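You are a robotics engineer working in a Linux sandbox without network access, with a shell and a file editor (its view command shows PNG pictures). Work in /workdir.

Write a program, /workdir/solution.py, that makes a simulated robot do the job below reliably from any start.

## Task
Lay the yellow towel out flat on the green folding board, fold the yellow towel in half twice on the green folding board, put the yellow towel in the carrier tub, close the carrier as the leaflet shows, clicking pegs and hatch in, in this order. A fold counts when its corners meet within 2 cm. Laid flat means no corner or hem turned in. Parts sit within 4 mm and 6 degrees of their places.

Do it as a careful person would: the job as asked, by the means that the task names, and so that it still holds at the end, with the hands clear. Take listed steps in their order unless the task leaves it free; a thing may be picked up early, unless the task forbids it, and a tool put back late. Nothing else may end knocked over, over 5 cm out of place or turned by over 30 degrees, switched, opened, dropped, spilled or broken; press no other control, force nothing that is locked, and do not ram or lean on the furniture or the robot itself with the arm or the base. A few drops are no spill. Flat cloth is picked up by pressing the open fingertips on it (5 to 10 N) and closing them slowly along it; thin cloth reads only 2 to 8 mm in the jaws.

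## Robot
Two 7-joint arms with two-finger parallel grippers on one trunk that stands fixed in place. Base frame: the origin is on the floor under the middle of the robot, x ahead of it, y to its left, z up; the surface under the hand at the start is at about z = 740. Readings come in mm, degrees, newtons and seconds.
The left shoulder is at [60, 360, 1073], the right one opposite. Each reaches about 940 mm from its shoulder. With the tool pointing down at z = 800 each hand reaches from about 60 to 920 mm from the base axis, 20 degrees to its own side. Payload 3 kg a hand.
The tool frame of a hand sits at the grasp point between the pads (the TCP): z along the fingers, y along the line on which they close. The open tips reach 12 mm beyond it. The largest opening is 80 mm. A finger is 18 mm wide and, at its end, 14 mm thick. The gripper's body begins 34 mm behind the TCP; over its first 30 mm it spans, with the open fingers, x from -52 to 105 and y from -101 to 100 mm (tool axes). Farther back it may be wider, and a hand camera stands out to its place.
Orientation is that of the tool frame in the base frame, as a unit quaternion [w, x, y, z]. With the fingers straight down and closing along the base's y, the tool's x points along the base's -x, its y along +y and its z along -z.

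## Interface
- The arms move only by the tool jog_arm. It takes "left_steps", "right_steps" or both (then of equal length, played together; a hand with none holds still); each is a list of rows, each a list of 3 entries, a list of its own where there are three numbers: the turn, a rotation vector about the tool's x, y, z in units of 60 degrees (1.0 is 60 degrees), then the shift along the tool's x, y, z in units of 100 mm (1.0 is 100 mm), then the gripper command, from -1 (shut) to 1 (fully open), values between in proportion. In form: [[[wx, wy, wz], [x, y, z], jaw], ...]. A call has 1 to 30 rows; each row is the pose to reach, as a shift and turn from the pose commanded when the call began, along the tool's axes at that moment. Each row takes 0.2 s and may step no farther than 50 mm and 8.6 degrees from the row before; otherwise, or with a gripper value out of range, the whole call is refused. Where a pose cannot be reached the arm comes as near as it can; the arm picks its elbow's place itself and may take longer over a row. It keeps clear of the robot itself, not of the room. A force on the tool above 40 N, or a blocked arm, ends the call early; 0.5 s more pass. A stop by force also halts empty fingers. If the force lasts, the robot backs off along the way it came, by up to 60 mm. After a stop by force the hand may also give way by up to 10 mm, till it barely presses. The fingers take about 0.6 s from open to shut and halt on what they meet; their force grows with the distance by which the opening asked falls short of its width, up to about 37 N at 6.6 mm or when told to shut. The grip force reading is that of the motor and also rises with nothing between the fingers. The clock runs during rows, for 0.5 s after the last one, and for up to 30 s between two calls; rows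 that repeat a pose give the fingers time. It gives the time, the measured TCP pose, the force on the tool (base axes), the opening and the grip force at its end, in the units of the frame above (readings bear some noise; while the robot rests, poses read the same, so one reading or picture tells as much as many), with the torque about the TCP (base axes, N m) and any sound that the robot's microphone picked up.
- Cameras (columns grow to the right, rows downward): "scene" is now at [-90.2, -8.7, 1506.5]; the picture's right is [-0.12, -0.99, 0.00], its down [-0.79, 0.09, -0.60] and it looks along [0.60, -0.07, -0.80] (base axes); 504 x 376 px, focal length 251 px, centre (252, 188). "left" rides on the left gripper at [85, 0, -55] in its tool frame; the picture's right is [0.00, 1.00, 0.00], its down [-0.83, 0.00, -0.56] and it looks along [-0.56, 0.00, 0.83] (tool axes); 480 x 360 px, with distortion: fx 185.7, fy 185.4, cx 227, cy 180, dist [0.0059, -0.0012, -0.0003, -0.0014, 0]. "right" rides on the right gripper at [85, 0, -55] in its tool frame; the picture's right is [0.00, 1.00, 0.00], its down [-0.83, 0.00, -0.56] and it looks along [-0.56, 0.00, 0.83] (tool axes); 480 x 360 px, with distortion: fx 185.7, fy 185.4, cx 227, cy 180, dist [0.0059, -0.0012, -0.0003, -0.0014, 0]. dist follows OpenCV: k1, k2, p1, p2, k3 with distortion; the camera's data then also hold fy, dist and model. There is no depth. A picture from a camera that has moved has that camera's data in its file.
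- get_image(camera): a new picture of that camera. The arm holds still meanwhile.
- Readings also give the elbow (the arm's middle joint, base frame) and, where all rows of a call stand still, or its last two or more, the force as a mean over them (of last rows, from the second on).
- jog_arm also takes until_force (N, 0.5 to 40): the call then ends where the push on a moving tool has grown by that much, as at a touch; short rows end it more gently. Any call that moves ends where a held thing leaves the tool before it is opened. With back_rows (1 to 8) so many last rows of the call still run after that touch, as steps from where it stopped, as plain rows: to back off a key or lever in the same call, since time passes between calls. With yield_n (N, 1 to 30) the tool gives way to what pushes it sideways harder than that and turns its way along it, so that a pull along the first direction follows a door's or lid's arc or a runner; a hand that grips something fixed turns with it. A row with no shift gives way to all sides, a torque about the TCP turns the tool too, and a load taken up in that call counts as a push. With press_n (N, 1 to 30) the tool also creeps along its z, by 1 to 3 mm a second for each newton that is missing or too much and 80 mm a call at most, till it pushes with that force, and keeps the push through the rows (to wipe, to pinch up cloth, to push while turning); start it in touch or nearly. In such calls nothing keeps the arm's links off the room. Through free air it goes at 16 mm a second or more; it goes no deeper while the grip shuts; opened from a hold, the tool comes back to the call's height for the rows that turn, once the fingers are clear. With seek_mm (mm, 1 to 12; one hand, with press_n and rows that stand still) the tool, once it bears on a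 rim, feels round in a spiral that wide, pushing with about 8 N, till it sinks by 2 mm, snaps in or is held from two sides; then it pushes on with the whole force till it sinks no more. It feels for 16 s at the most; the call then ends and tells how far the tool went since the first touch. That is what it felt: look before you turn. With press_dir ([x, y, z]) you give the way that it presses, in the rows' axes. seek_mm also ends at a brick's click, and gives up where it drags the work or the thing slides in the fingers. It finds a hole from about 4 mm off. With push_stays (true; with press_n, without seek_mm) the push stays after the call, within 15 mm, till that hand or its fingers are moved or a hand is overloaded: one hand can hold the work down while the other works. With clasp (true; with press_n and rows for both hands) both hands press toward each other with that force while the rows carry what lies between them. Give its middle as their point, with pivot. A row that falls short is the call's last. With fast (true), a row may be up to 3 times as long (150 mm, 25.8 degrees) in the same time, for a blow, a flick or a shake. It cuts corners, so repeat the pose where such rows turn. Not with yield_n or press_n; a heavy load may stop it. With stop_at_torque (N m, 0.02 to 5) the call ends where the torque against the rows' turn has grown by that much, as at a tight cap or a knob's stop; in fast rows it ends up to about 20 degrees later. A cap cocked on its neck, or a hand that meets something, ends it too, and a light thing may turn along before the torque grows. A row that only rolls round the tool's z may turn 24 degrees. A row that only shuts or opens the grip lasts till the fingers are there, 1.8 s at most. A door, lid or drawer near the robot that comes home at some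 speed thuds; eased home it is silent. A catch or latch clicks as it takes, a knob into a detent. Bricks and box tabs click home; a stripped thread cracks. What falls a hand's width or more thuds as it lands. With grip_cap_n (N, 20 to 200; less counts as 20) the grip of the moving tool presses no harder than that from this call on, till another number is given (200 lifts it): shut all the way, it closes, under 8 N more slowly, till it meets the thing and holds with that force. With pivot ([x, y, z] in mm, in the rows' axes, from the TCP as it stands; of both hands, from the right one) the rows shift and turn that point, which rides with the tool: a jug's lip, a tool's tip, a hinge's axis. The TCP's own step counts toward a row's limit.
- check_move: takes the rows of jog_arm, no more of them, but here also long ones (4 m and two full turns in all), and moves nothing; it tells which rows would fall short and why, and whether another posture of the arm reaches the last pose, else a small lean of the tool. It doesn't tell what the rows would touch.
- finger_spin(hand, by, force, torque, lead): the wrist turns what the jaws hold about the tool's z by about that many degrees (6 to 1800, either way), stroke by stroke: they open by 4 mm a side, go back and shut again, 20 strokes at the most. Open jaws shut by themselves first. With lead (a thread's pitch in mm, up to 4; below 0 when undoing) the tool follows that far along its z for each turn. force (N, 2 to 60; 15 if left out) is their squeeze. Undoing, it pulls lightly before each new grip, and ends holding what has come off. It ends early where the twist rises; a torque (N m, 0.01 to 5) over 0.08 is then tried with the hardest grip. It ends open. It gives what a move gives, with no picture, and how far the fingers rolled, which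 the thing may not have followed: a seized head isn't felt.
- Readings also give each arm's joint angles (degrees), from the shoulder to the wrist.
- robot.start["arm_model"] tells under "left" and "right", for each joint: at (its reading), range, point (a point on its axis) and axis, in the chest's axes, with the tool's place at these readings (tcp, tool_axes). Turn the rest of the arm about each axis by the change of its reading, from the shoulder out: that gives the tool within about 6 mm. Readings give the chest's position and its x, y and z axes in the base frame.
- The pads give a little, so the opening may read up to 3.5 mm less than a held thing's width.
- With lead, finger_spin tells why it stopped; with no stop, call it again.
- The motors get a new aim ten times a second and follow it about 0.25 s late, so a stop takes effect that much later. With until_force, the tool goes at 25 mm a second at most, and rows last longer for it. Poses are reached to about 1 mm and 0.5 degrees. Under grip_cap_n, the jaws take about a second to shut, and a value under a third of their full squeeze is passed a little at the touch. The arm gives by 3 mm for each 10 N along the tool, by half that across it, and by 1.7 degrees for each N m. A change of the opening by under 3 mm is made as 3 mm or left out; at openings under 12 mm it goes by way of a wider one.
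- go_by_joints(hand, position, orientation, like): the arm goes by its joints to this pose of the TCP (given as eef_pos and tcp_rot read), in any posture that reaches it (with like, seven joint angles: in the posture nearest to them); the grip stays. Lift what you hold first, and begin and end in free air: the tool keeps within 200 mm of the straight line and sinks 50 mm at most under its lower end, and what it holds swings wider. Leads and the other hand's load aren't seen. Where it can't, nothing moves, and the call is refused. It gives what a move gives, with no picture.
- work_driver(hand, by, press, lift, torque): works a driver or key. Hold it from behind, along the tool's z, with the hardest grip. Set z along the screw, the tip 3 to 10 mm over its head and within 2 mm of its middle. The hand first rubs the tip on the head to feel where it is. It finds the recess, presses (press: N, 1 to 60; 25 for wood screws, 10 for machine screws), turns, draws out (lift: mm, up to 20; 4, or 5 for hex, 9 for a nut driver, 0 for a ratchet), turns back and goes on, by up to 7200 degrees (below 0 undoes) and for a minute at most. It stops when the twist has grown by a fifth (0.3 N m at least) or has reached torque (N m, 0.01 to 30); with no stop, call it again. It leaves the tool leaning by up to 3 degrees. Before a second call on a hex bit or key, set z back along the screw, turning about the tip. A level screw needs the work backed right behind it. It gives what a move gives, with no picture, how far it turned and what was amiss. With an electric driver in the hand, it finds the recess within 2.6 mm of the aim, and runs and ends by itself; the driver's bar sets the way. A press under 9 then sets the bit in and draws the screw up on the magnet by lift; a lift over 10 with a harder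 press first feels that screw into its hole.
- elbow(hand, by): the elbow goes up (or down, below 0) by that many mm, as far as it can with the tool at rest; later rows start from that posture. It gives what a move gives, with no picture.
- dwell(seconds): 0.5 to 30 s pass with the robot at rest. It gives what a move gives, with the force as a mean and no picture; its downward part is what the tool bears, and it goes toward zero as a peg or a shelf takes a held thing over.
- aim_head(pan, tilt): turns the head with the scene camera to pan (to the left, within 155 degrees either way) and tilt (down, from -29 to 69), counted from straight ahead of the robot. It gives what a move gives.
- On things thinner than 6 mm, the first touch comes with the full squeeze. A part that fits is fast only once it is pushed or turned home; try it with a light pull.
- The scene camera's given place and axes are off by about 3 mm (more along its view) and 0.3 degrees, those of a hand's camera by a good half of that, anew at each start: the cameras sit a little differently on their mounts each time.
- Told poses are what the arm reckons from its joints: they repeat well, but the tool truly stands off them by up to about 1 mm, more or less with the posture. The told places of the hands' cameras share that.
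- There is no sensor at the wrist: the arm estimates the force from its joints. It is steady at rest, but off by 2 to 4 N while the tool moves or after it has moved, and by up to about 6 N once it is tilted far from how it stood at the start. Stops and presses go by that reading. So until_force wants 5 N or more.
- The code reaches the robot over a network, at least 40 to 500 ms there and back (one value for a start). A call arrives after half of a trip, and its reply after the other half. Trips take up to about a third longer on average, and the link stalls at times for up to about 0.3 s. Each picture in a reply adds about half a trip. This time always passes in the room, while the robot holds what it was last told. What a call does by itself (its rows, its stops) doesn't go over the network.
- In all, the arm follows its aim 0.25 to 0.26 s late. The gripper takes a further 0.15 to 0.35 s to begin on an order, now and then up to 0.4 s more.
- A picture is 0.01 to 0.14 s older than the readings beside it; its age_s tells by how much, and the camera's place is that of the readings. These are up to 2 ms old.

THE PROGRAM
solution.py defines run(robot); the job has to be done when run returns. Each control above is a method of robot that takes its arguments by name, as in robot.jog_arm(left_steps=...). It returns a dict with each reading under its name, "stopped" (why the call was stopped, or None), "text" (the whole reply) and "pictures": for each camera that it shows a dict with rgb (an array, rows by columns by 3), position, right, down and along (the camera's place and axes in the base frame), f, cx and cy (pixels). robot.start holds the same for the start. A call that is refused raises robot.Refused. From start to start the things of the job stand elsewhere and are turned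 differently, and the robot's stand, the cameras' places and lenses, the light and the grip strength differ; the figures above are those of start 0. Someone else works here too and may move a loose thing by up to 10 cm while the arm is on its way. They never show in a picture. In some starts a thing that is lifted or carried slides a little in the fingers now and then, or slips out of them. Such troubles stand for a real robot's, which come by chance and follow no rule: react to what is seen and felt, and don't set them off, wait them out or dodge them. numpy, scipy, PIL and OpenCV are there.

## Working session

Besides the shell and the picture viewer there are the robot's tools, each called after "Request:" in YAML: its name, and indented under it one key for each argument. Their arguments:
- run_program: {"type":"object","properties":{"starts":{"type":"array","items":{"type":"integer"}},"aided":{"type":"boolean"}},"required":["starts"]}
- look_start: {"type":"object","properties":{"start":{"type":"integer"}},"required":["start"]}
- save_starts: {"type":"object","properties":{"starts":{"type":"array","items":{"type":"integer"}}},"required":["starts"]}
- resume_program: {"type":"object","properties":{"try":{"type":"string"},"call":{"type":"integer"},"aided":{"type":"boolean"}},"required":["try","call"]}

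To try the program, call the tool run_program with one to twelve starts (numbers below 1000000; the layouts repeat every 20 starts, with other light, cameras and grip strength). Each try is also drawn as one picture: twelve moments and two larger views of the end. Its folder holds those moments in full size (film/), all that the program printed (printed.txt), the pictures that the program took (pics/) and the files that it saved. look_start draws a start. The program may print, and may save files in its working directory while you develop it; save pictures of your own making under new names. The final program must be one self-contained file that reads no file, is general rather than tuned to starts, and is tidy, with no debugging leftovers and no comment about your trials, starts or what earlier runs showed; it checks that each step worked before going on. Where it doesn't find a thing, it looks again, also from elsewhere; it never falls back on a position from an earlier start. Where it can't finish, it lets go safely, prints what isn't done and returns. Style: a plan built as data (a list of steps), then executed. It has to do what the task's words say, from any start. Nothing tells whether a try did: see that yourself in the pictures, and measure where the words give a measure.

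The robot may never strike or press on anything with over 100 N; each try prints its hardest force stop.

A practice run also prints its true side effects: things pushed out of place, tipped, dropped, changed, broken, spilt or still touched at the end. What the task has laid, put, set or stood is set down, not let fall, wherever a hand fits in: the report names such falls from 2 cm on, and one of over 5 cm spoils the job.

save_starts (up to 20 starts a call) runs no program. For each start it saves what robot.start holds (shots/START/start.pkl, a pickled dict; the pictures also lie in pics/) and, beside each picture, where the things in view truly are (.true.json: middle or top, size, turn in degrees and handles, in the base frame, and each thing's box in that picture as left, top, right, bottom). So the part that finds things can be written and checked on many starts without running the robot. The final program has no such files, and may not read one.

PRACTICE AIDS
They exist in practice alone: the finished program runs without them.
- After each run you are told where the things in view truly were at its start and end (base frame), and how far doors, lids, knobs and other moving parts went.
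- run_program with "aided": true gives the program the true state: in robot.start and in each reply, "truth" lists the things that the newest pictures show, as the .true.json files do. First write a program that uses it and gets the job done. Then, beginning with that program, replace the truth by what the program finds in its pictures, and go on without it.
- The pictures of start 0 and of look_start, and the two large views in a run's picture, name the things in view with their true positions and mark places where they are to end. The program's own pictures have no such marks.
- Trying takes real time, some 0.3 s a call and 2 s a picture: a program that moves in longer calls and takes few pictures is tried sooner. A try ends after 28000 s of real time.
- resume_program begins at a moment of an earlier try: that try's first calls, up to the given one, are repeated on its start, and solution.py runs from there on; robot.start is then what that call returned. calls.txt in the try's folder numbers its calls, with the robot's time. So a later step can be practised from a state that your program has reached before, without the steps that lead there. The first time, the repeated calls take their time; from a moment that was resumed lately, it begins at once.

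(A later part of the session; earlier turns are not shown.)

```bash
cd /workdir/dev; cat p7_parts.py p8_plan.py; cat devtail.py d6.py
```

```text
# ---------------------------------------------------------------- handling the rigid parts

Grip = collections.namedtuple('Grip', 'pose width opening fits price')
Reach = collections.namedtuple('Reach', 'cost pose angles')
Move = collections.namedtuple('Move', 'cost hand grip take put origin goal')
NOWHERE = Reach(np.inf, None, None)

# Each part's place: the thing it goes into, its pose there, and how deep it sinks in.
HOMES = {
    'cover': ('tub', frame([0, 0, SEAT]), 9.0),
    'peg near': ('cover', frame([-146, 0, 17]), 18.0),
    'peg far': ('cover', frame([146, 0, 17]), 18.0),
    'hatch': ('cover', frame([-80, 0, PLATE + 11]), 8.5),
    'bottle': ('cover', frame([85, 0, PLATE + 32]), 11.0),
}
CLICKING = ('peg', 'hatch')


def grips(kind):
    """The ways to hold a part, as the tool in the part's frame; those for tight spots have a price."""
    if kind == 'cover':
        return [Grip(frame([0, 0, 102], tool(yaw, lean)), 14, 40, True, 0)
                for yaw in (-90, 90) for lean in (0, -15, 15, -30, 30)]
    leans = {'peg': (6, 12, 20, 60, 75, 90, 105, 120, 135), 'hatch': (0, 15, 30),
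             'bottle': (0, 20, 40, 55, 65, 75, 90, 105, 120)}[kind]
    width, ways = 2 * RADII[kind], []
    for lean in sorted({sign * lean for lean in leans for sign in (-1, 1)}):
        cosine, sine = abs(np.cos(np.radians(lean))), abs(np.sin(np.radians(lean)))
        end_on = abs(lean) <= 30
        along = 15 if kind == 'bottle' else (TIP * cosine + 9 * sine - 5.5) * end_on
        rise = max(TIP * sine + 9 * cosine + 1.5 - RADII[kind], 0) * (kind != 'hatch')
        shifts = (0, -15, -34) if kind == 'bottle' and abs(lean) > 50 else (0,)
        for shift, more in itertools.product(shifts, (0,) if end_on else (0, 3, 6.5)):
            if rise + more < 7:
                pose = frame([-np.sign(lean) * (rise + more), 0, along + shift], tool(0, lean))
                ways += [Grip(pose, width, width + slack, kind != 'peg' or end_on, more / 6 - shift / 100 + price)
                         for slack, price in ((20, 0), (9, 0.5))]
    for side in (-90, 90):
        if kind == 'bottle':
            ways.append(Grip(frame([17, 0, -5.5], turn(X, side) @ tool(0, -90)), 75, OPEN, False, 3))
        if kind == 'peg':
            for skew, middle, width, price in ((0, -9, 35, 0.3), (20, -8, 35, 1), (-20, -8, 35, 1), (70, 0, 23, 1), (-70, 0, 23, 1)):
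                ways += [Grip(frame([rise, 0, middle], turn(X, side + skew) @ tool(0, -90)), width, width + slack, False,
                              price + more) for rise in (3.5, 6) for slack, more in ((18, 0), (9, 0.5))]
    return ways


def outline_balls(kind):
    """A thing as points all over its boxes."""
    return np.vstack([lattice(*(np.linspace(a, b, int((b - a) / 40) + 2) for a, b in zip(low, high)), [0])
                      for low, high in SHAPES[kind]])


def hover(pose):
    """Where the hand waits and looks before it takes something."""
    return shifted(pose, 65 * Z) if pose[2, 2] < -0.85 else shifted(backed(pose, 42), 28 * Z)


class Parts:
    """Taking, re-gripping and fitting the cover, the pegs, the hatch and the bottle."""

    def __init__(self, hands, eyes):
        self.hands, self.eyes, self.things = hands, eyes, hands.things
        self.held = None
        self.fitted = {}

    def home(self, name):
        base, pose, _ = HOMES[name]
        return self.things[base] @ pose

    def rests(self, name):
        """Free places where a part can be set down to be gripped anew."""
        kind, board, cover = kind_of(name), self.things['board'], self.things['cover']
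        if kind == 'cover':
            places = [board @ level(0, y, 16, yaw) for y in (40, -20) for yaw in range(0, 360, 45)]
        elif kind == 'hatch':
            places = [board @ frame([x, y, 16 + 19.5]) for x, y in ((0, 40), (0, -60))]
        else:
            places = [board @ lying(0, 20, 16 + RADII[kind], yaw) for yaw in range(0, 360, 30)]
        if kind == 'peg':
            places += [cover @ lying(x, side * 79, PLATE + 10, -90 * side) for x in (-37.5, 37.5, 100) for side in (-1, 1)]
        return self.vacant(name, places, ('board', 'cover'))

    def vacant(self, name, places, floors):
        room = clearance(posed(outline_balls(kind_of(name)), places), self.hands.obstacles([name, *floors])[1:])
        return [place for place, free in zip(places, room) if free > 15]

    def reaches(self, name, places, ways):
        """The best way to each grip at each place, by hand, place and grip."""
        hands, best = self.hands, collections.defaultdict(lambda: NOWHERE)
        groups = collections.defaultdict(list)
        spins = np.array([level(0, 0, 0, spin) for spin in ([0] if name == 'cover' else range(0, 360, 9))])
        for (where, place), (how, grip) in itertools.product(enumerate(places), enumerate(ways)):
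            poses = place @ spins[::1 if abs(place[2, 2]) < 0.7 else 2] @ grip.pose
            usable = (np.abs(poses[:, 2, 1]) < (0.32 if where == 0 else 0.17)) & (poses[:, 2, 2] < 0.02)
            groups[grip.opening] += [(where, how, pose) for pose in poses[usable]]
        for opening, group in filter(lambda item: item[1], groups.items()):
            free = clearance(posed(hand_balls(opening, 2), [pose for _, _, pose in group]), hands.obstacles([name]))
            group = [entry for entry, room in zip(group, free) if room > 0.5]
            for hand in HANDS if group else ():
                courses = np.array([[hover(pose), pose] for _, _, pose in group])
                costs, angles = hands.rate(hand, courses, opening, [name])
                costs += 0.3 * (1 + courses[:, 1, 2, 2]) + 2 * np.abs(courses[:, 1, 2, 1])
                for (where, how, pose), cost, posture in zip(group, costs, angles):
                    if cost < best[hand, where, how].cost:
                        best[hand, where, how] = Reach(cost, pose, posture)
        return best

    def moves(self, name, places):
        """A function that gives the best move of a part between two of the places, by their numbers."""
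        ways = grips(kind_of(name))
        takes = self.reaches(name, places[:1], ways)
        costs = [min(takes[hand, 0, how].cost for hand in HANDS) + grip.price for how, grip in enumerate(ways)]
        ways = [grip for how, grip in enumerate(ways) if not grip.price or how in np.argsort(costs)[:8]]
        best = self.reaches(name, places, ways)

        def move(start, end, home=False):
            options = [Move(best[hand, start, how].cost + best[hand, end, how].cost + grip.price, hand, grip,
                            best[hand, start, how], best[hand, end, how], places[start], None if home else places[end])
                       for hand in HANDS for how, grip in enumerate(ways) if grip.fits or not home]
            return min(options, key=lambda option: option.cost)
        return move

    def plan(self, name):
        """The next move of a part: straight home if one grip serves both ends, else to a rest on the way."""
        places = [self.things[name], self.home(name), *self.rests(name)]
        move = self.moves(name, places)
        direct = move(0, 1, True)
        hides_home = name == 'cover' and places[0][2, 3] > BOARD_TOP + 10
        chains = [] if hides_home else [(direct.cost, direct)]
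        chains += [(move(0, rest).cost + move(rest, 1, True).cost + 1.5, move(0, rest)) for rest in range(2, len(places))]
        cost, first = min(chains, key=lambda chain: chain[0], default=(np.inf, direct))
        log('PLAN', name, 'direct', direct.cost, 'best', cost, first.hand, first.goal[:3, 3] if first.goal is not None else 'home', *([] if not np.isfinite(cost) else ['take z', (first.take.pose[:3, 2] * 10).round().astype(int), first.take.cost, 'put z', (first.put.pose[:3, 2] * 10).round().astype(int), first.put.cost, 'w', first.grip.width, first.grip.opening]))
        if not np.isfinite(cost):
            raise Trouble(f'there is no way to take the {name} to its place')
        return first

    def put_aside(self, name, away):
        """Lift a thing and set it down a little farther that way."""
        places = self.vacant(name, [shifted(self.things[name], far * away + aside * np.cross(Z, away))
                                    for far, aside in lattice((45, 70), (0, -30, 30))], ())
        move = self.moves(name, [self.things[name], *places])
        best = min((move(0, end + 1) for end in range(len(places))), key=lambda option: option.cost, default=NOWHERE)
        if not np.isfinite(best.cost):
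            raise Trouble(f'there is no room to put the {name} aside')
        self.take(name, best)
        self.set_down(best.put, best.goal)

    def check_hold(self):
        name, move = self.held
        if not move.grip.width - 5 < self.hands.opening(move.hand) < move.grip.width + 3:
            raise Trouble(f'the {name} is not in the jaws as it should be')

    def take(self, name, move):
        """Look at a part once more from above it, then grip and lift it."""
        hands, hand, before = self.hands, move.hand, self.things[name]
        hands.travel(hand, hover(move.take.pose), move.take.angles, OPEN)
        picture = self.eyes.take(hand)
        if not self.eyes.find(picture, name):
            raise Trouble(f'the {name} is no longer where it was')
        goal = self.things[name] @ np.linalg.inv(before) @ move.take.pose
        sight = unit(before[:3, 3] - picture.position)
        if sight[2] > -0.4:
            across = unit(np.cross(sight, Z))
            goal = shifted(move.take.pose, across * (across @ (self.things[name] - before)[:3, 3]))
        log('CORR', name, goal[:3, 3] - move.take.pose[:3, 3], angle_between(goal, move.take.pose), LASTSCORE[0] * 100)
        if span(goal[:3, 3], move.take.pose[:3, 3]) > 14 or angle_between(goal, move.take.pose) > 14:
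            raise Trouble(f'the {name} has moved')
        hands.move(hand, hover(goal), hold=2, opening=move.grip.opening)
        hands.move(hand, blend(hover(goal), goal, 0.6), step=15, until_force=12)
        hands.move(hand, goal, step=5, until_force=10)
        hands.jaws([hand], *np.arange(move.grip.opening - 3.5, move.grip.width - 4, -3.5), 0)
        self.held = name, move._replace(take=move.take._replace(pose=goal), origin=self.things[name])
        self.check_hold()
        hands.load[hand] = posed(outline_balls(kind_of(name)), [np.linalg.inv(move.grip.pose)])[0]
        del self.things[name]
        hands.move(hand, shifted(goal, 12 * Z), shifted(goal, 45 * Z), step=8)
        self.check_hold()

    def carry_to(self, reach, height):
        """Bring what is held to that height above a tool pose."""
        hand, above = self.held[1].hand, shifted(reach.pose, height * Z)
        self.hands.travel(hand, above, self.hands.arms[hand].refine(above[None], reach.angles[None])[0][0])

    def let_go(self):
        hands, (_, move) = self.hands, self.held
        pose = hands.pose(move.hand)
        hands.jaws([move.hand], min(hands.opening(move.hand) + 5, OPEN), move.grip.opening)
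        self.held, hands.load[move.hand] = None, NO_LOAD
        hands.through({move.hand: [blend(pose, hover(pose), 0.4), hover(pose)]}, step=12)

    def set_down(self, reach, place):
        name, move = self.held
        self.carry_to(reach, 40)
        if self.hands.opening(move.hand) > 3:
            self.hands.through({move.hand: [shifted(reach.pose, -0.5 * Z)]}, step=3, until_force=7)
            self.things[name] = place
        self.let_go()

    def put_back(self):
        """Set what is still held down where it was taken; if the grip failed or lost it, just open."""
        if self.held:
            move = self.held[1]
            if len(self.hands.load[move.hand]) and self.hands.opening(move.hand) > 3:
                self.hands.through({move.hand: [shifted(self.hands.pose(move.hand), 40 * Z)]}, step=8)
                self.set_down(move.take, move.origin)
            else:
                self.let_go()

    def push(self, hand, goal, force, rows=8, **options):
        """Press straight down; tells how far the hand then still is above a pose."""
        down = (-Z @ self.hands.pose(hand)[:3, :3]).tolist()
        self.hands.jaws([hand], *[0] * rows, press_n=force, press_dir=down, **options)
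        log('PUSH', force, options, (self.hands.pose(hand) - goal)[:3, 3])
        return (self.hands.pose(hand) - goal)[2, 3]

    def sink(self, reach):
        """Lower what is held into its place, feeling for the way if it lands on the rim; tells if it is surely home."""
        hands, (name, move) = self.hands, self.held
        depth, clicks = HOMES[name][2], kind_of(name) in CLICKING
        self.carry_to(reach, depth + 22 + 17 * (name == 'bottle'))
        self.check_hold()
        self.eyes.take(move.hand)
        hands.heard = ''
        hands.through({move.hand: [shifted(reach.pose, -7 * Z)]}, step=2, until_force=7)
        lack = (hands.pose(move.hand) - reach.pose)[2, 3]
        log('LACK', (hands.pose(move.hand) - reach.pose)[:3, 3], hands.force(move.hand), np.array(hands.reading[move.hand + '_wrist_torque']) * 100)
        entered = 2.5 if name == 'cover' else depth - 3.5
        if entered < lack < depth + 25:
            lack = self.push(move.hand, reach.pose, 12, 2, seek_mm=7)
        if not -5.5 < lack < entered and 'snap' not in hands.heard:
            raise Trouble(f'the {name} does not go in')
        for force in (10, 14, 18):
            if clicks and not ('snap' in hands.heard and lack < 2):
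                lack = self.push(move.hand, reach.pose, force)
        self.things[name], self.fitted[name] = self.home(name), (move.hand, reach)
        self.let_go()
        return 'snap' in hands.heard and lack < 2

    def press_home(self, name):
        """Push on a part's top with the shut fingertips; tells how far it then stands proud."""
        hands, (hand, reach) = self.hands, self.fitted[name]
        pose = backed(frame(carry(self.home(name), PROFILES[kind_of(name)][-1][0] * Z), reach.pose[:3, :3]), TIP)
        pose = shifted(pose, 9 * abs(pose[2, 0]) * Z)
        if span(hands.pose(hand)[:3, 3], pose[:3, 3]) > 30:
            hands.travel(hand, hover(reach.pose), reach.angles)
        hands.move(hand, shifted(pose, 30 * Z), opening=0, hold=4)
        hands.through({hand: [shifted(pose, -2 * Z)]}, step=3, until_force=7)
        for force in (14, 22, 30):
            lack = self.push(hand, pose, force)
            if lack < 1.5 and (force > 20 or 'snap' in hands.heard):
                break
        hands.through({hand: [shifted(pose, 45 * Z)]}, step=12)
        return lack

    def check_place(self, name):
        """See that a part lies where it belongs; the carrier may have shifted a little under it."""
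        home = self.home(name)
        pose = self.eyes.look(name)
        log('CHECK', name, (pose - home)[:3, 3], LASTSCORE[0] * 100, self.hands.heard)
        if name == 'cover':
            fine = span(pose[:3, 3], home[:3, 3]) < 15 and abs((pose - home)[2, 3]) < 4 and angle_between(pose, home) < 6
        else:
            if span(pose[:3, 3], home[:3, 3]) > 4:
                self.eyes.look('cover')
            fine = np.linalg.norm((pose - self.home(name))[:3, 3]) < 5 and pose[2, 2] > 0.99
        if not fine:
            raise Trouble(f'the {name} is not in its place')

    def insert(self, name):
        """Bring a part into its place, by way of rests where it has to be gripped anew; tells if it is surely home."""
        for _ in range(4):
            self.eyes.look(name)
            move = self.plan(name)
            if move.goal is None:
                self.eyes.look(HOMES[name][0], [move.hand])
                move = self.plan(name)
            self.take(name, move)
            if move.goal is None:
                return self.sink(move.put)
            self.set_down(move.put, move.goal)
        raise Trouble(f'the {name} never came to lie so that it could be fitted')

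    def place(self, name):
        self.insert(name)
        self.check_place(name)

    def click_in(self, name):
        """A part that has clicked is never pulled out again, only pressed; so are the others if one came loose."""
        if name in self.fitted or not self.insert(name):
            lack = self.press_home(name)
            if lack > (3.5 if 'snap' in self.hands.heard else 1.2):
                if 'snap' not in self.hands.heard:
                    del self.fitted[name]
                raise Trouble(f'the {name} does not click in')
        if 'pop' in self.hands.heard:
            for other in self.fitted:
                if kind_of(other) in CLICKING and self.press_home(other) > 3.5:
                    raise Trouble(f'the {other} has come loose')


# ---------------------------------------------------------------- the job

# back: how many steps earlier the work is taken up again after trouble.
Step = collections.namedtuple('Step', 'words worker action arguments back', defaults=((), 0))

PLAN = [
    Step('find the things', 'eyes', 'take_stock'),
    Step('lay the towel out flat on the board', 'towel', 'lay_flat'),
    Step('fold the towel in half', 'towel', 'fold_once', back=1),
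    Step('bring the corners of the first fold together', 'towel', 'even_up', back=2),
    Step('make room for the second fold', 'job', 'make_room'),
    Step('fold the towel in half again', 'towel', 'fold_twice', back=2),
    Step('bring the corners of the second fold together', 'towel', 'match_corners'),
    Step('put the towel in the tub', 'towel', 'stow'),
    Step('see that the towel lies in the tub', 'towel', 'check_stowed', back=1),
    Step('set the cover on the tub', 'parts', 'place', ('cover',)),
    Step('click the near peg in', 'parts', 'click_in', ('peg near',)),
    Step('click the far peg in', 'parts', 'click_in', ('peg far',)),
    Step('click the hatch in', 'parts', 'click_in', ('hatch',)),
    Step('stand the bottle in the cover', 'parts', 'place', ('bottle',)),
    Step('take the hands away', 'job', 'retire'),
]
TRIES = 4


class Job:
    """Works through a plan, trying a step again after trouble."""

    def __init__(self, robot):
        self.hands = Hands(robot)
        self.eyes = Eyes(robot, self.hands)
        self.towel, self.parts, self.job = Towel(self.hands, self.eyes), Parts(self.hands, self.eyes), self

    def make_room(self):
        for _ in range(3):
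            self.eyes.look('cover')
            movable = [name for name in self.towel.in_the_way() if name in HOMES]
            if not movable:
                return
            self.eyes.look(movable[0])
            self.parts.put_aside(movable[0], -self.towel.shape.left)

    def retire(self):
        for hand in HANDS:
            self.hands.park(hand)

    def attempt(self, action, *arguments):
        """Run an action; tells what went wrong, if anything did."""
        try:
            action(*arguments)
        except Exception as setback:
            log('TROUBLE', repr(setback), '' if isinstance(setback, Trouble) else traceback.format_exc()[-600:])
            return str(setback) or repr(setback)
        return None

    def recover(self):
        """Set down what is held, and leave the hands open and off the things."""
        for action in (self.parts.put_back, self.towel.release, self.hands.lift_off):
            self.attempt(action)

    def execute(self, plan):
        """Gives the steps that are not done."""
        failures, number = collections.Counter(), 0
        while number < len(plan):
            step = plan[number]
            log('==', step.words, self.hands.robot.n)
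            trouble = self.attempt(getattr(getattr(self, step.worker), step.action), *step.arguments)
            if trouble is None:
                number += 1
                continue
            print(f'Could not {step.words}: {trouble}.')
            self.recover()
            failures[number] += 1
            if failures[number] == TRIES:
                self.attempt(self.retire)
                break
            number -= step.back
        return plan[number:]


def run(robot):
    left = Job(robot).execute(PLAN)
    print('Not done: ' + '; '.join(step.words for step in left) + '.' if left else 'The job is done.')


# ================================================================ development only
import pickle, time, traceback, builtins
def log(*a):
    with open('log.txt', 'a') as f:
        f.write(' '.join(np.array2string(x, precision=1, suppress_small=True, max_line_width=300, separator=',').replace(' ', '').replace('\n', '') if isinstance(x, np.ndarray) else f'{x:.1f}' if isinstance(x, float) else str(x) for x in a) + '\n')
class Spy:
    def __init__(s, robot):
        s.r, s.start, s.Refused, s.n, s.last, s.truth = robot, robot.start, robot.Refused, 0, robot.start, robot.start.get('truth')
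    def __getattr__(s, name):
        def call(**kw):
            s.n += 1
            try:
                r = getattr(s.r, name)(**kw)
            except s.Refused as e:
                log(f'#{s.n}', name, 'REFUSED', str(e)[:200]); raise
            if name == 'get_image':
                if 'truth' in r: s.truth = r['truth']
                p = dict(r['pictures'][kw['camera']]); p['rgb'] = cv2.imencode('.png', p['rgb'])[1]
                pickle.dump(dict(cam=kw['camera'], pic=p, truth=r.get('truth'), reading={k: v for k, v in s.last.items() if k not in ('pictures', 'truth', 'text')}), open(f'shot{s.n:03d}.pkl', 'wb'))
                log(f'#{s.n} picture', kw['camera'])
            elif 'time' in r:
                s.last = r
                hs = [kw['hand']] if 'hand' in kw else [h for h in HANDS if h + '_steps' in kw]
                extra = {k: v for k, v in kw.items() if k not in ('left_steps', 'right_steps', 'hand', 'position', 'orientation', 'like')}
                for h in hs:
                    log(f'#{s.n} t{r["time"]:.0f}', name[:3], h[0], np.array(r[h + '_eef_pos']), 'F', np.array(r[h + '_contact_force']).round().astype(int), 'op', r[h + '_opening'], 'g', round(r[h + '_gripper_force']), 'J', np.round(r[h + '_joint angles']).astype(int), ('like %s' % np.round(kw['like']).astype(int).tolist()) if 'like' in kw and np.abs(np.array(kw['like']) - r[h + '_joint angles']).max() > 8 else '', extra or '')
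                for l in r['text'].split('\n'):
                    if not l.startswith(('left_', 'right_', 'chest', 'head', 'time', 'left joints', 'right joints', 'truth', 'stops so far')): log('    |', l[:260])
            return r
        return call
    def true(s, name):
        t = [x for x in s.truth or [] if x['name'] == name]
        t = [x for x in t if 'centre' in x] or [dict(x, centre=x['top']) for x in t]
        return t or [x for x in s.start.get('truth') or [] if x['name'] == name and 'centre' in x]
    def towel(s):
        t = [x for x in s.truth or [] if x['name'] == 'yellow towel' and 'own_corners' in x]
        if t:
            C = np.array(t[0]['own_corners']); d = lambda i, j: round(float(np.linalg.norm((C[i] - C[j])[:2])), 1)
            g = max(d(i, j) for i in range(4) for j in range(4)); I = lambda v: v.round().astype(int)
            if g < 80: log('   TRUE4 BL', I(C[1]), 'TL', I(C[2] - C[1]), 'TR', I(C[3] - C[1]), 'BR', I(C[0] - C[1]), 'GAP', g)
            elif d(1, 2) < 80: log('   TRUE2 B', I(C[[1, 0], :2]), 'T-B', I((C[[2, 3]] - C[[1, 0]])[:, :2]))
            else: log('   TRUE1', I(C[[2, 3, 0, 1], :2]), 'z', C[2, 2], t[0]['top_z'], t[0]['lies_open'] * 100)
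MODEL = {'left': {'at': [4.62, 5.75, 3.71, 122.81, -0.43, 51.37, 8.68], 'range': [[-164.0, 164.0], [-99.0, 99.0], [-164.0, 164.0], [6.0, 174.0], [-164.0, 164.0], [-33.0, 179.0], [-209.0, 119.0]], 'point': [[60.0, 360.0, 0.0], [60.0, 360.0, 0.0], [91.6, 357.4, 314.4], [172.8, 345.5, 306.2], [520.6, 293.5, 131.4], [520.6, 293.5, 131.4], [607.8, 280.3, 24.5]], 'axis': [[0.0, 0.0, -1.0], [0.0806, 0.9967, 0.0], [-0.0999, 0.0081, -0.995], [0.1447, 0.9895, -0.0065], [-0.7732, 0.1172, 0.6232], [0.1494, 0.9888, -0.0006], [-0.0013, 0.0008, 1.0]], 'slides': [False, False, False, False, False, False, False], 'tcp': [607.9, 280.2, -75.5], 'tool_axes': [[-1.0, -0.0015, -0.0013], [-0.0015, 1.0, -0.0008], [0.0013, -0.0008, -1.0]]}, 'right': {'at': [15.6, 4.52, 5.15, 116.25, -0.47, 59.26, 20.98], 'range': [[-164.0, 164.0], [-99.0, 99.0], [-164.0, 164.0], [6.0, 174.0], [-164.0, 164.0], [-33.0, 179.0], [-209.0, 119.0]], 'point': [[60.0, -360.0, 0.0], [60.0, -360.0, 0.0], [84.0, -353.3, 315.0], [160.9, -324.1, 308.6], [508.6, -191.5, 183.1], [508.6, -191.5, 183.1], [590.8, -160.0, 76.1]], 'axis': [[0.0, 0.0, 1.0], [-0.2689, 0.9632, 0.0], [0.0758, 0.0212, 0.9969], [-0.3541, 0.9352, 0.0071], [0.8025, 0.3077, -0.5113], [-0.358, 0.9337, 0.0], [-0.0001, -0.0001, -1.0]], 'slides': [False, False, False, False, False, False, False], 'tcp': [590.8, -160.0, -23.9], 'tool_axes': [[-1.0, 0.0, 0.0001], [0.0, 1.0, -0.0001], [-0.0001, -0.0001, -1.0]]}}
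def resumed(robot):
    """Hands etc. for a resumed try; things from the truth."""
    robot = Spy(robot)
    r = robot.dwell(seconds=0.5); robot.start = dict(r, arm_model=MODEL)
    H = Hands(robot); E = Eyes(robot, H)
    for h in HANDS: H.grip[h] = min(80, max(0, round(H.opening(h))))
    return robot, H, E, Towel(H, E), Parts(H, E)
NAMES = {'cover': 'carrier cover', 'tub': 'carrier tub', 'peg': 'cover peg', 'hatch': 'feeding hatch', 'bottle': 'drinking bottle'}
def report(robot, H, *names):
    for n in names:
        log('   TRUE', n, *[np.round(t['centre']).astype(int) for t in robot.true(NAMES[kind_of(n)])])
NAMES = {'cover': 'carrier cover', 'tub': 'carrier tub', 'peg': 'cover peg', 'hatch': 'feeding hatch', 'bottle': 'drinking bottle'}
def run(robot):
    robot = Spy(robot); job = Job(robot)
    left = job.execute(PLAN)
    if left and len(left) > 6:
        log('NOT DONE', left[0].words); left = job.execute(PLAN[-6:])
    log('END', robot.n, robot.last['time'], [s.words for s in left])
    print(len(left), 'steps left')
```

```bash
cd /workdir/dev; cat p5_find.py
```

```text
# ---------------------------------------------------------------- finding the rigid things

def upright(pose, z, yaw=None):
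    return level(pose[0, 3], pose[1, 3], z, heading(pose[:, 0]) if yaw is None else yaw)


def best_fit(fits, least):
    """The pose that fits best, if it fits well enough."""
    pose, score = max(fits, key=lambda fit: fit[1], default=(None, 0))
    LASTSCORE[0] = score
    return pose if score >= least else None
LASTSCORE=[0]


def fit_closely(picture, layer, edges, guess, reaches, wall=0.0):
    """Fit on the guess's level; a hand camera then gets to set the height too, as its own is a little off."""
    pose, agree = fit_edges(picture, layer, edges, guess, reaches, wall=wall)
    if picture.hand is not None and agree > 0.2:
        closer, better = fit_edges(picture, layer, edges, pose, reaches[-1:] * 2, (0, 1, 2, 5), wall)
        if abs(closer[2, 3] - pose[2, 3]) < 10:
            return closer, better
    return pose, agree


def find_board(picture, known=()):
    green = picture.colour('green').clip(0.2, 0.8)
    mask = cv2.dilate(((green > 0.5) | (picture.colour('yellow') > 0.6)).astype(np.uint8), np.ones((3, 3))) > 0
    guesses = [*known, *(upright(patch, TABLE, wrap(heading(patch[:, 0]) + 90, 180))
                         for patch in picture.patches(mask, BOARD_TOP, (380, 600), (270, 450)))]
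    edges = rectangle(150, 205, 16, 10, corner=10)
    return best_fit([fit_closely(picture, green, edges, guess, reaches, 16)
                     for guess in guesses for reaches in ((40, 14, 6), (14, 6))], 0.5)


def find_tub(picture, known=()):
    patches = picture.patches(picture.colour('blue') > 0.5, TABLE + 40, (200, 450), (160, 330))
    guesses = [*known, *(upright(patch, TABLE) for patch in patches)]
    edges = rectangle(128, 98, 62, 6, corner=8)
    edges = edges[np.abs(edges[:, 1]) > 24]
    return best_fit([fit_closely(picture, picture.mix(-1, 0, 1), edges, guess, reaches, 62)
                     for guess in guesses for reaches in ((40, 14, 5), (14, 5))], 0.5)


def find_cover(picture, known=()):
    """From the blue handle, then the two round holes, then the slots."""
    holes = np.vstack([circle(85, 13.25, PLATE, 18, -1), circle(-80, 24, PLATE, 30, -1)])
    slots = np.vstack([rectangle(28, 2, PLATE, 14, (x, side * y), outward=-1)
                       for x in (-75, 0, 75) for side in (-1, 1) for y in (48, 60, 72)])
    handle = rectangle(7, 35, 110, 4, corner=2)
    guesses, fits = list(known), []
    for z in {TABLE, known[0][2, 3]} if known else COVER_LEVELS:
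        for patch in picture.patches(picture.colour('blue') > 0.5, z + 100, (55, 130), (8, 70)):
            guess = upright(patch, z, heading(patch[:, 0]) + 90)
            guesses.append(fit_edges(picture, picture.mix(-1, 0, 1), handle, guess, (10, 5), wall=9)[0])
    for guess in guesses:
        for end in (guess, guess @ level(0, 0, 0, 180)):
            pose, agree = fit_edges(picture, picture.light, holes, end, (14, 6))
            if picture.hand is not None and agree > 0.3:
                pose, agree = fit_closely(picture, picture.light, np.vstack([holes, slots]), pose, (3.5, 2.5))
            fits.append((pose, agree))
    return best_fit(fits, 0.6)


def find_leaflet(picture, known=()):
    """The sheet's frame, from the tub drawn for its first step and then from its outline."""
    width, height = SHEET
    edges = rectangle(height / 2, width / 2, 0, 12, middle=(height / 2, 0), corner=10)
    drawn = np.array([height / 2 + 45, 145, 0])
    lean = turn(Y, SHEET_LEAN - 90)
    patches = picture.patches(picture.colour('blue') > 0.6, TABLE + (lean @ drawn)[2], (55, 130), (40, 100))
    guesses = [*known, *(frame(patch[:3, 3] - lean @ drawn, lean) for patch in patches)]
    return best_fit([fit_edges(picture, picture.light, edges, guess, (25, 12, 8)) for guess in guesses], 0.5)


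def find_block(picture, kind, known=()):
    _, (half_x, half_y, top) = SHAPES[kind][0]
    wood = picture.colour('wood')
    wood = np.where(wood < 1.9, wood, 0).clip(0, 0.8)
    if kind == 'bottle-block':
        wood = np.maximum(wood, picture.colour('lime').clip(0, 0.8))
    solid = cv2.morphologyEx((wood > 0.5).astype(np.uint8), cv2.MORPH_OPEN, np.ones((3, 3))) > 0
    patches = picture.patches(solid, TABLE + top / 2, (2 * half_x - 15, 2 * half_x + 22), (2 * half_y - 10, 105))
    edges = rectangle(half_x, half_y, top, 6, corner=3)
    return best_fit([fit_edges(picture, wood, edges, guess, (12, 6), wall=top)
                     for guess in [*known, *(upright(patch, TABLE) for patch in patches)]], 0.6)


def part_masks(picture, kind):
    """Where a small part of that kind surely is, and from 0 to 1 how much of each pixel shows one."""
    if kind == 'peg':
        red = picture.colour('red') * (picture.chroma @ [1, 0.85] > 0)
        return (red > 0.42) & (picture.mix(1, -1, 0) > 32), np.clip((red - 0.1) / 0.75, 0, 1)
    green = np.clip((picture.colour('lime') - 0.2) / 0.55, 0, 1)
    if kind == 'hatch':
        return green > 0.6, green
    tint = cv2.GaussianBlur(picture.chroma, (0, 0), 0.6)
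    pale = tint[..., 1] - tint[..., 0]
    pale -= np.median(pale[np.abs(pale) < 0.1])
    pale *= (pale < 0.55) & (tint[..., 1] > -0.04)
    both = np.maximum(np.clip((pale - 0.04) / 0.08, 0, 1), green).astype(np.float32)
    return pale > 0.1, cv2.morphologyEx(both, cv2.MORPH_CLOSE, np.ones((3, 3)))


def lying(x, y, z, yaw):
    """A turned body with its tip toward yaw and its x up."""
    return frame([x, y, z], turn(Z, yaw) @ turn(Y, -90))


def fit_part(picture, mask, kind, guess, turns=(0,)):
    """Fit a lying or standing part on the level of the guess; a lying bottle must show its green cap."""
    x, y, z = guess[:3, 3]
    if abs(guess[2, 2]) > 0.7:
        profile = PROFILES[kind][-2:] if kind == 'bottle' else PROFILES[kind]
        return fit_shape(picture, mask, profile, lambda at: frame([*at, z], guess[:3, :3]), [(x, y)], (4, 4))
    guesses = [(x, y, heading(-guess[:, 2]) + by) for by in turns]
    profile = PROFILES[kind][2:] if kind == 'bottle' else PROFILES[kind]
    pose, overlap = fit_shape(picture, mask, profile, lambda at: lying(at[0], at[1], z, at[2]), guesses, (4, 4, 15))
    if kind == 'bottle':
        cap = picture.sample(picture.colour('lime'), carry(pose, [lattice([0, 6, 12], [-6, 0, 6], [-35, -38, -41])]))
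        overlap -= 0.2 * np.clip(1 - np.nansum(cap) / cap.size / 0.4, 0, 1)
    return pose, overlap


def stances(kind, floor):
    """The ways in which a part can rest on a thing, as poses above its top."""
    if kind == 'hatch':
        return [frame([0, 0, 19.5])]
    if floor == kind + '-block':
        return [frame([0, 0, 8.5 if kind == 'peg' else 42])]
    return [lying(0, 0, RADII[kind], 0)] + [frame([0, 0, 8.5], turn(X, 180))] * (kind == 'peg')


class Eyes:
    """The cameras, and the places of the things as they show them."""

    def __init__(self, robot, hands):
        self.robot, self.hands, self.things = robot, hands, hands.things
        self.white = {}
        self.mounts = {hand: [] for hand in HANDS}

    def take(self, camera):
        raw = self.robot.get_image(camera=camera)['pictures'][camera]
        held = (self.hands.pose(camera), self.hands.opening(camera)) if camera in HANDS else ()
        picture = Picture(raw, self.white.get(camera), *held)
        self.white[camera] = picture.white
        if held:
            mount = picture.place_by_pads() if picture.opening > OPEN - 1 else None
            if mount is not None:
                self.mounts[camera].append(mount)
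            picture.mask_hand()
            if self.mounts[camera]:
                picture.position += picture.hand[:3, :3] @ (np.median(self.mounts[camera], 0) - CAMERA_AT)
        return picture

    def overviews(self, head):
        """Pictures of the whole table: from the head, then from the hands at more and more places."""
        if head:
            for hand in HANDS:
                self.hands.park(hand)
            yield self.take('scene')
        for x, y, yaw in ((480, 230, 0), (620, 400, -30), (620, 60, 0), (420, 450, 0)):
            for hand in self.hands.free():
                rotation = tool(yaw * SIDE[hand], 20 - CAMERA_LEAN)
                self.hands.travel(hand, frame([x, y * SIDE[hand], 1120] - rotation @ CAMERA_AT, rotation), opening=OPEN)
                yield self.take(hand)

    def tops(self):
        """The heights of the level tops on which something may rest."""
        return {'table': TABLE, **{name: pose[2, 3] + SHAPES[name][0][1][2] for name, pose in self.things.items()
                                   if name in ('board', 'cover', 'peg-block', 'bottle-block')}}

    def floor(self, point):
        """The name of the highest top at a place."""
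        over = [(z, name) for name, z in self.tops().items() if name == 'table'
                or (np.abs(carry(np.linalg.inv(self.things[name]), point)[:2]) < SHAPES[name][0][1][:2]).all()]
        return max(over)[1]

    def in_sight(self, picture, point, without):
        sight = point + np.outer(np.arange(15, 300, 8), unit(picture.position - point))
        return clearance(np.hstack([sight, np.zeros((len(sight), 1))])[None], self.hands.obstacles(without))[0] > -4

    def find_part(self, picture, name, known):
        kind = kind_of(name)
        core, mask = part_masks(picture, kind)
        fits = [fit_part(picture, mask, kind, pose) for pose in known]
        sizes = {'peg': ((9, 55), (6, 42)), 'hatch': ((45, 90), (35, 75)), 'bottle': ((32, 135), (25, 70))}[kind]
        for floor, z in self.tops().items():
            for stance in stances(kind, floor):
                for patch in picture.patches(core, z + stance[2, 3], *sizes):
                    if self.floor(patch[:3, 3]) == floor and self.in_sight(picture, patch[:3, 3], [name]):
                        for end in (0, 180)[:1 + (abs(stance[2, 2]) < 0.7)]:
                            guess = patch @ frame([0, 0, 0], turn(Z, end) @ stance[:3, :3])
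                            fits.append(fit_part(picture, mask, kind, guess, range(-75, 90, 25)))
        others = [pose for other, pose in self.things.items() if other != name and kind_of(other) == kind]
        fits = [(pose, overlap - 0.1 * (pose[2, 2] < -0.7) - 0.1 * any(span(pose[:3, 3], old[:3, 3]) > 40 for old in known))
                for pose, overlap in fits if all(span(pose[:3, 3], other[:3, 3]) > 18 for other in others)]
        return best_fit(fits, 0.45 if picture.hand is None else 0.55)

    def find(self, picture, name):
        """Note a thing's place if the picture shows it."""
        known = [self.things[name]] if name in self.things else []
        seen = picture.seen
        if name != 'leaflet' and 'leaflet' in self.things:
            sheet = lattice(np.linspace(22, 300, 20), np.linspace(-205, 205, 30), [0])
            picture.seen = seen & ~picture.cover_up(carry(self.things['leaflet'], sheet), 0)
        if kind_of(name) in PROFILES:
            pose = self.find_part(picture, name, known)
        elif name == 'cover':
            pose = find_cover(picture, known)
        elif name.endswith('block'):
            pose = find_block(picture, name, known)
        else:
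            pose = {'board': find_board, 'tub': find_tub, 'leaflet': find_leaflet}[name](picture, known)
        picture.seen = seen
        if pose is not None and name in ('board', 'tub', 'cover'):
            rest = min(COVER_LEVELS if name == 'cover' else [TABLE], key=lambda z: abs(z - pose[2, 3]))
            pose = upright(pose, rest) if abs(rest - pose[2, 3]) < 4 or name != 'cover' else pose
        if pose is not None:
            self.things[name] = pose
            if name == 'cover' and pose[2, 3] == TABLE + SEAT:
                self.things['tub'] = upright(pose, TABLE, wrap(heading(pose[:, 0]), 180))
        return pose is not None

    def survey(self, needed, wanted=(), head=True):
        """Look over the table till all that is needed has been seen."""
        missing = set(needed)
        for count, picture in enumerate(self.overviews(head)):
            for name in (*wanted, *needed):
                if (name in missing or name in wanted) and self.find(picture, name):
                    missing.discard(name)
            if not missing and (count >= 2 or not wanted):
                return
        raise Trouble(f"not to be seen: {', '.join(sorted(missing))}")

    def take_stock(self):
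        self.survey(['board', 'tub', 'cover'], ['leaflet', 'peg-block', 'bottle-block', *list(HOMES)[1:]])

    def shift_of(self, name):
        """How a large thing has been moved since it was looked at, as far as the head can tell."""
        before = self.things[name]
        if not self.find(self.take('scene'), name) or span(self.things[name][:3, 3], before[:3, 3]) < 20:
            self.things[name] = before
        return self.things[name] @ np.linalg.inv(before)

    def look(self, name, hands=None):
        """Look at a thing from close by, searching for it first if it is not where it was."""
        distance, height = {'board': (330, 16), 'tub': (230, 62), 'cover': (230, PLATE)}.get(name, (180, 0))
        for attempt in range(4):
            if name in self.things:
                before = self.things[name][:3, 3]
                hand, pose, angles = self.hands.viewpoint(before + height * Z, distance, hands or self.hands.free(),
                                                          slant=0 if height else 17, without=[name])
                self.hands.travel(hand, pose, angles, opening=OPEN)
                if self.find(self.take(hand), name):
                    if span(self.things[name][:3, 3], before) < 45:
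                        return self.things[name]
                    continue
            self.survey([name], head=attempt == 0)
        raise Trouble(f'the {name} cannot be made out')
```

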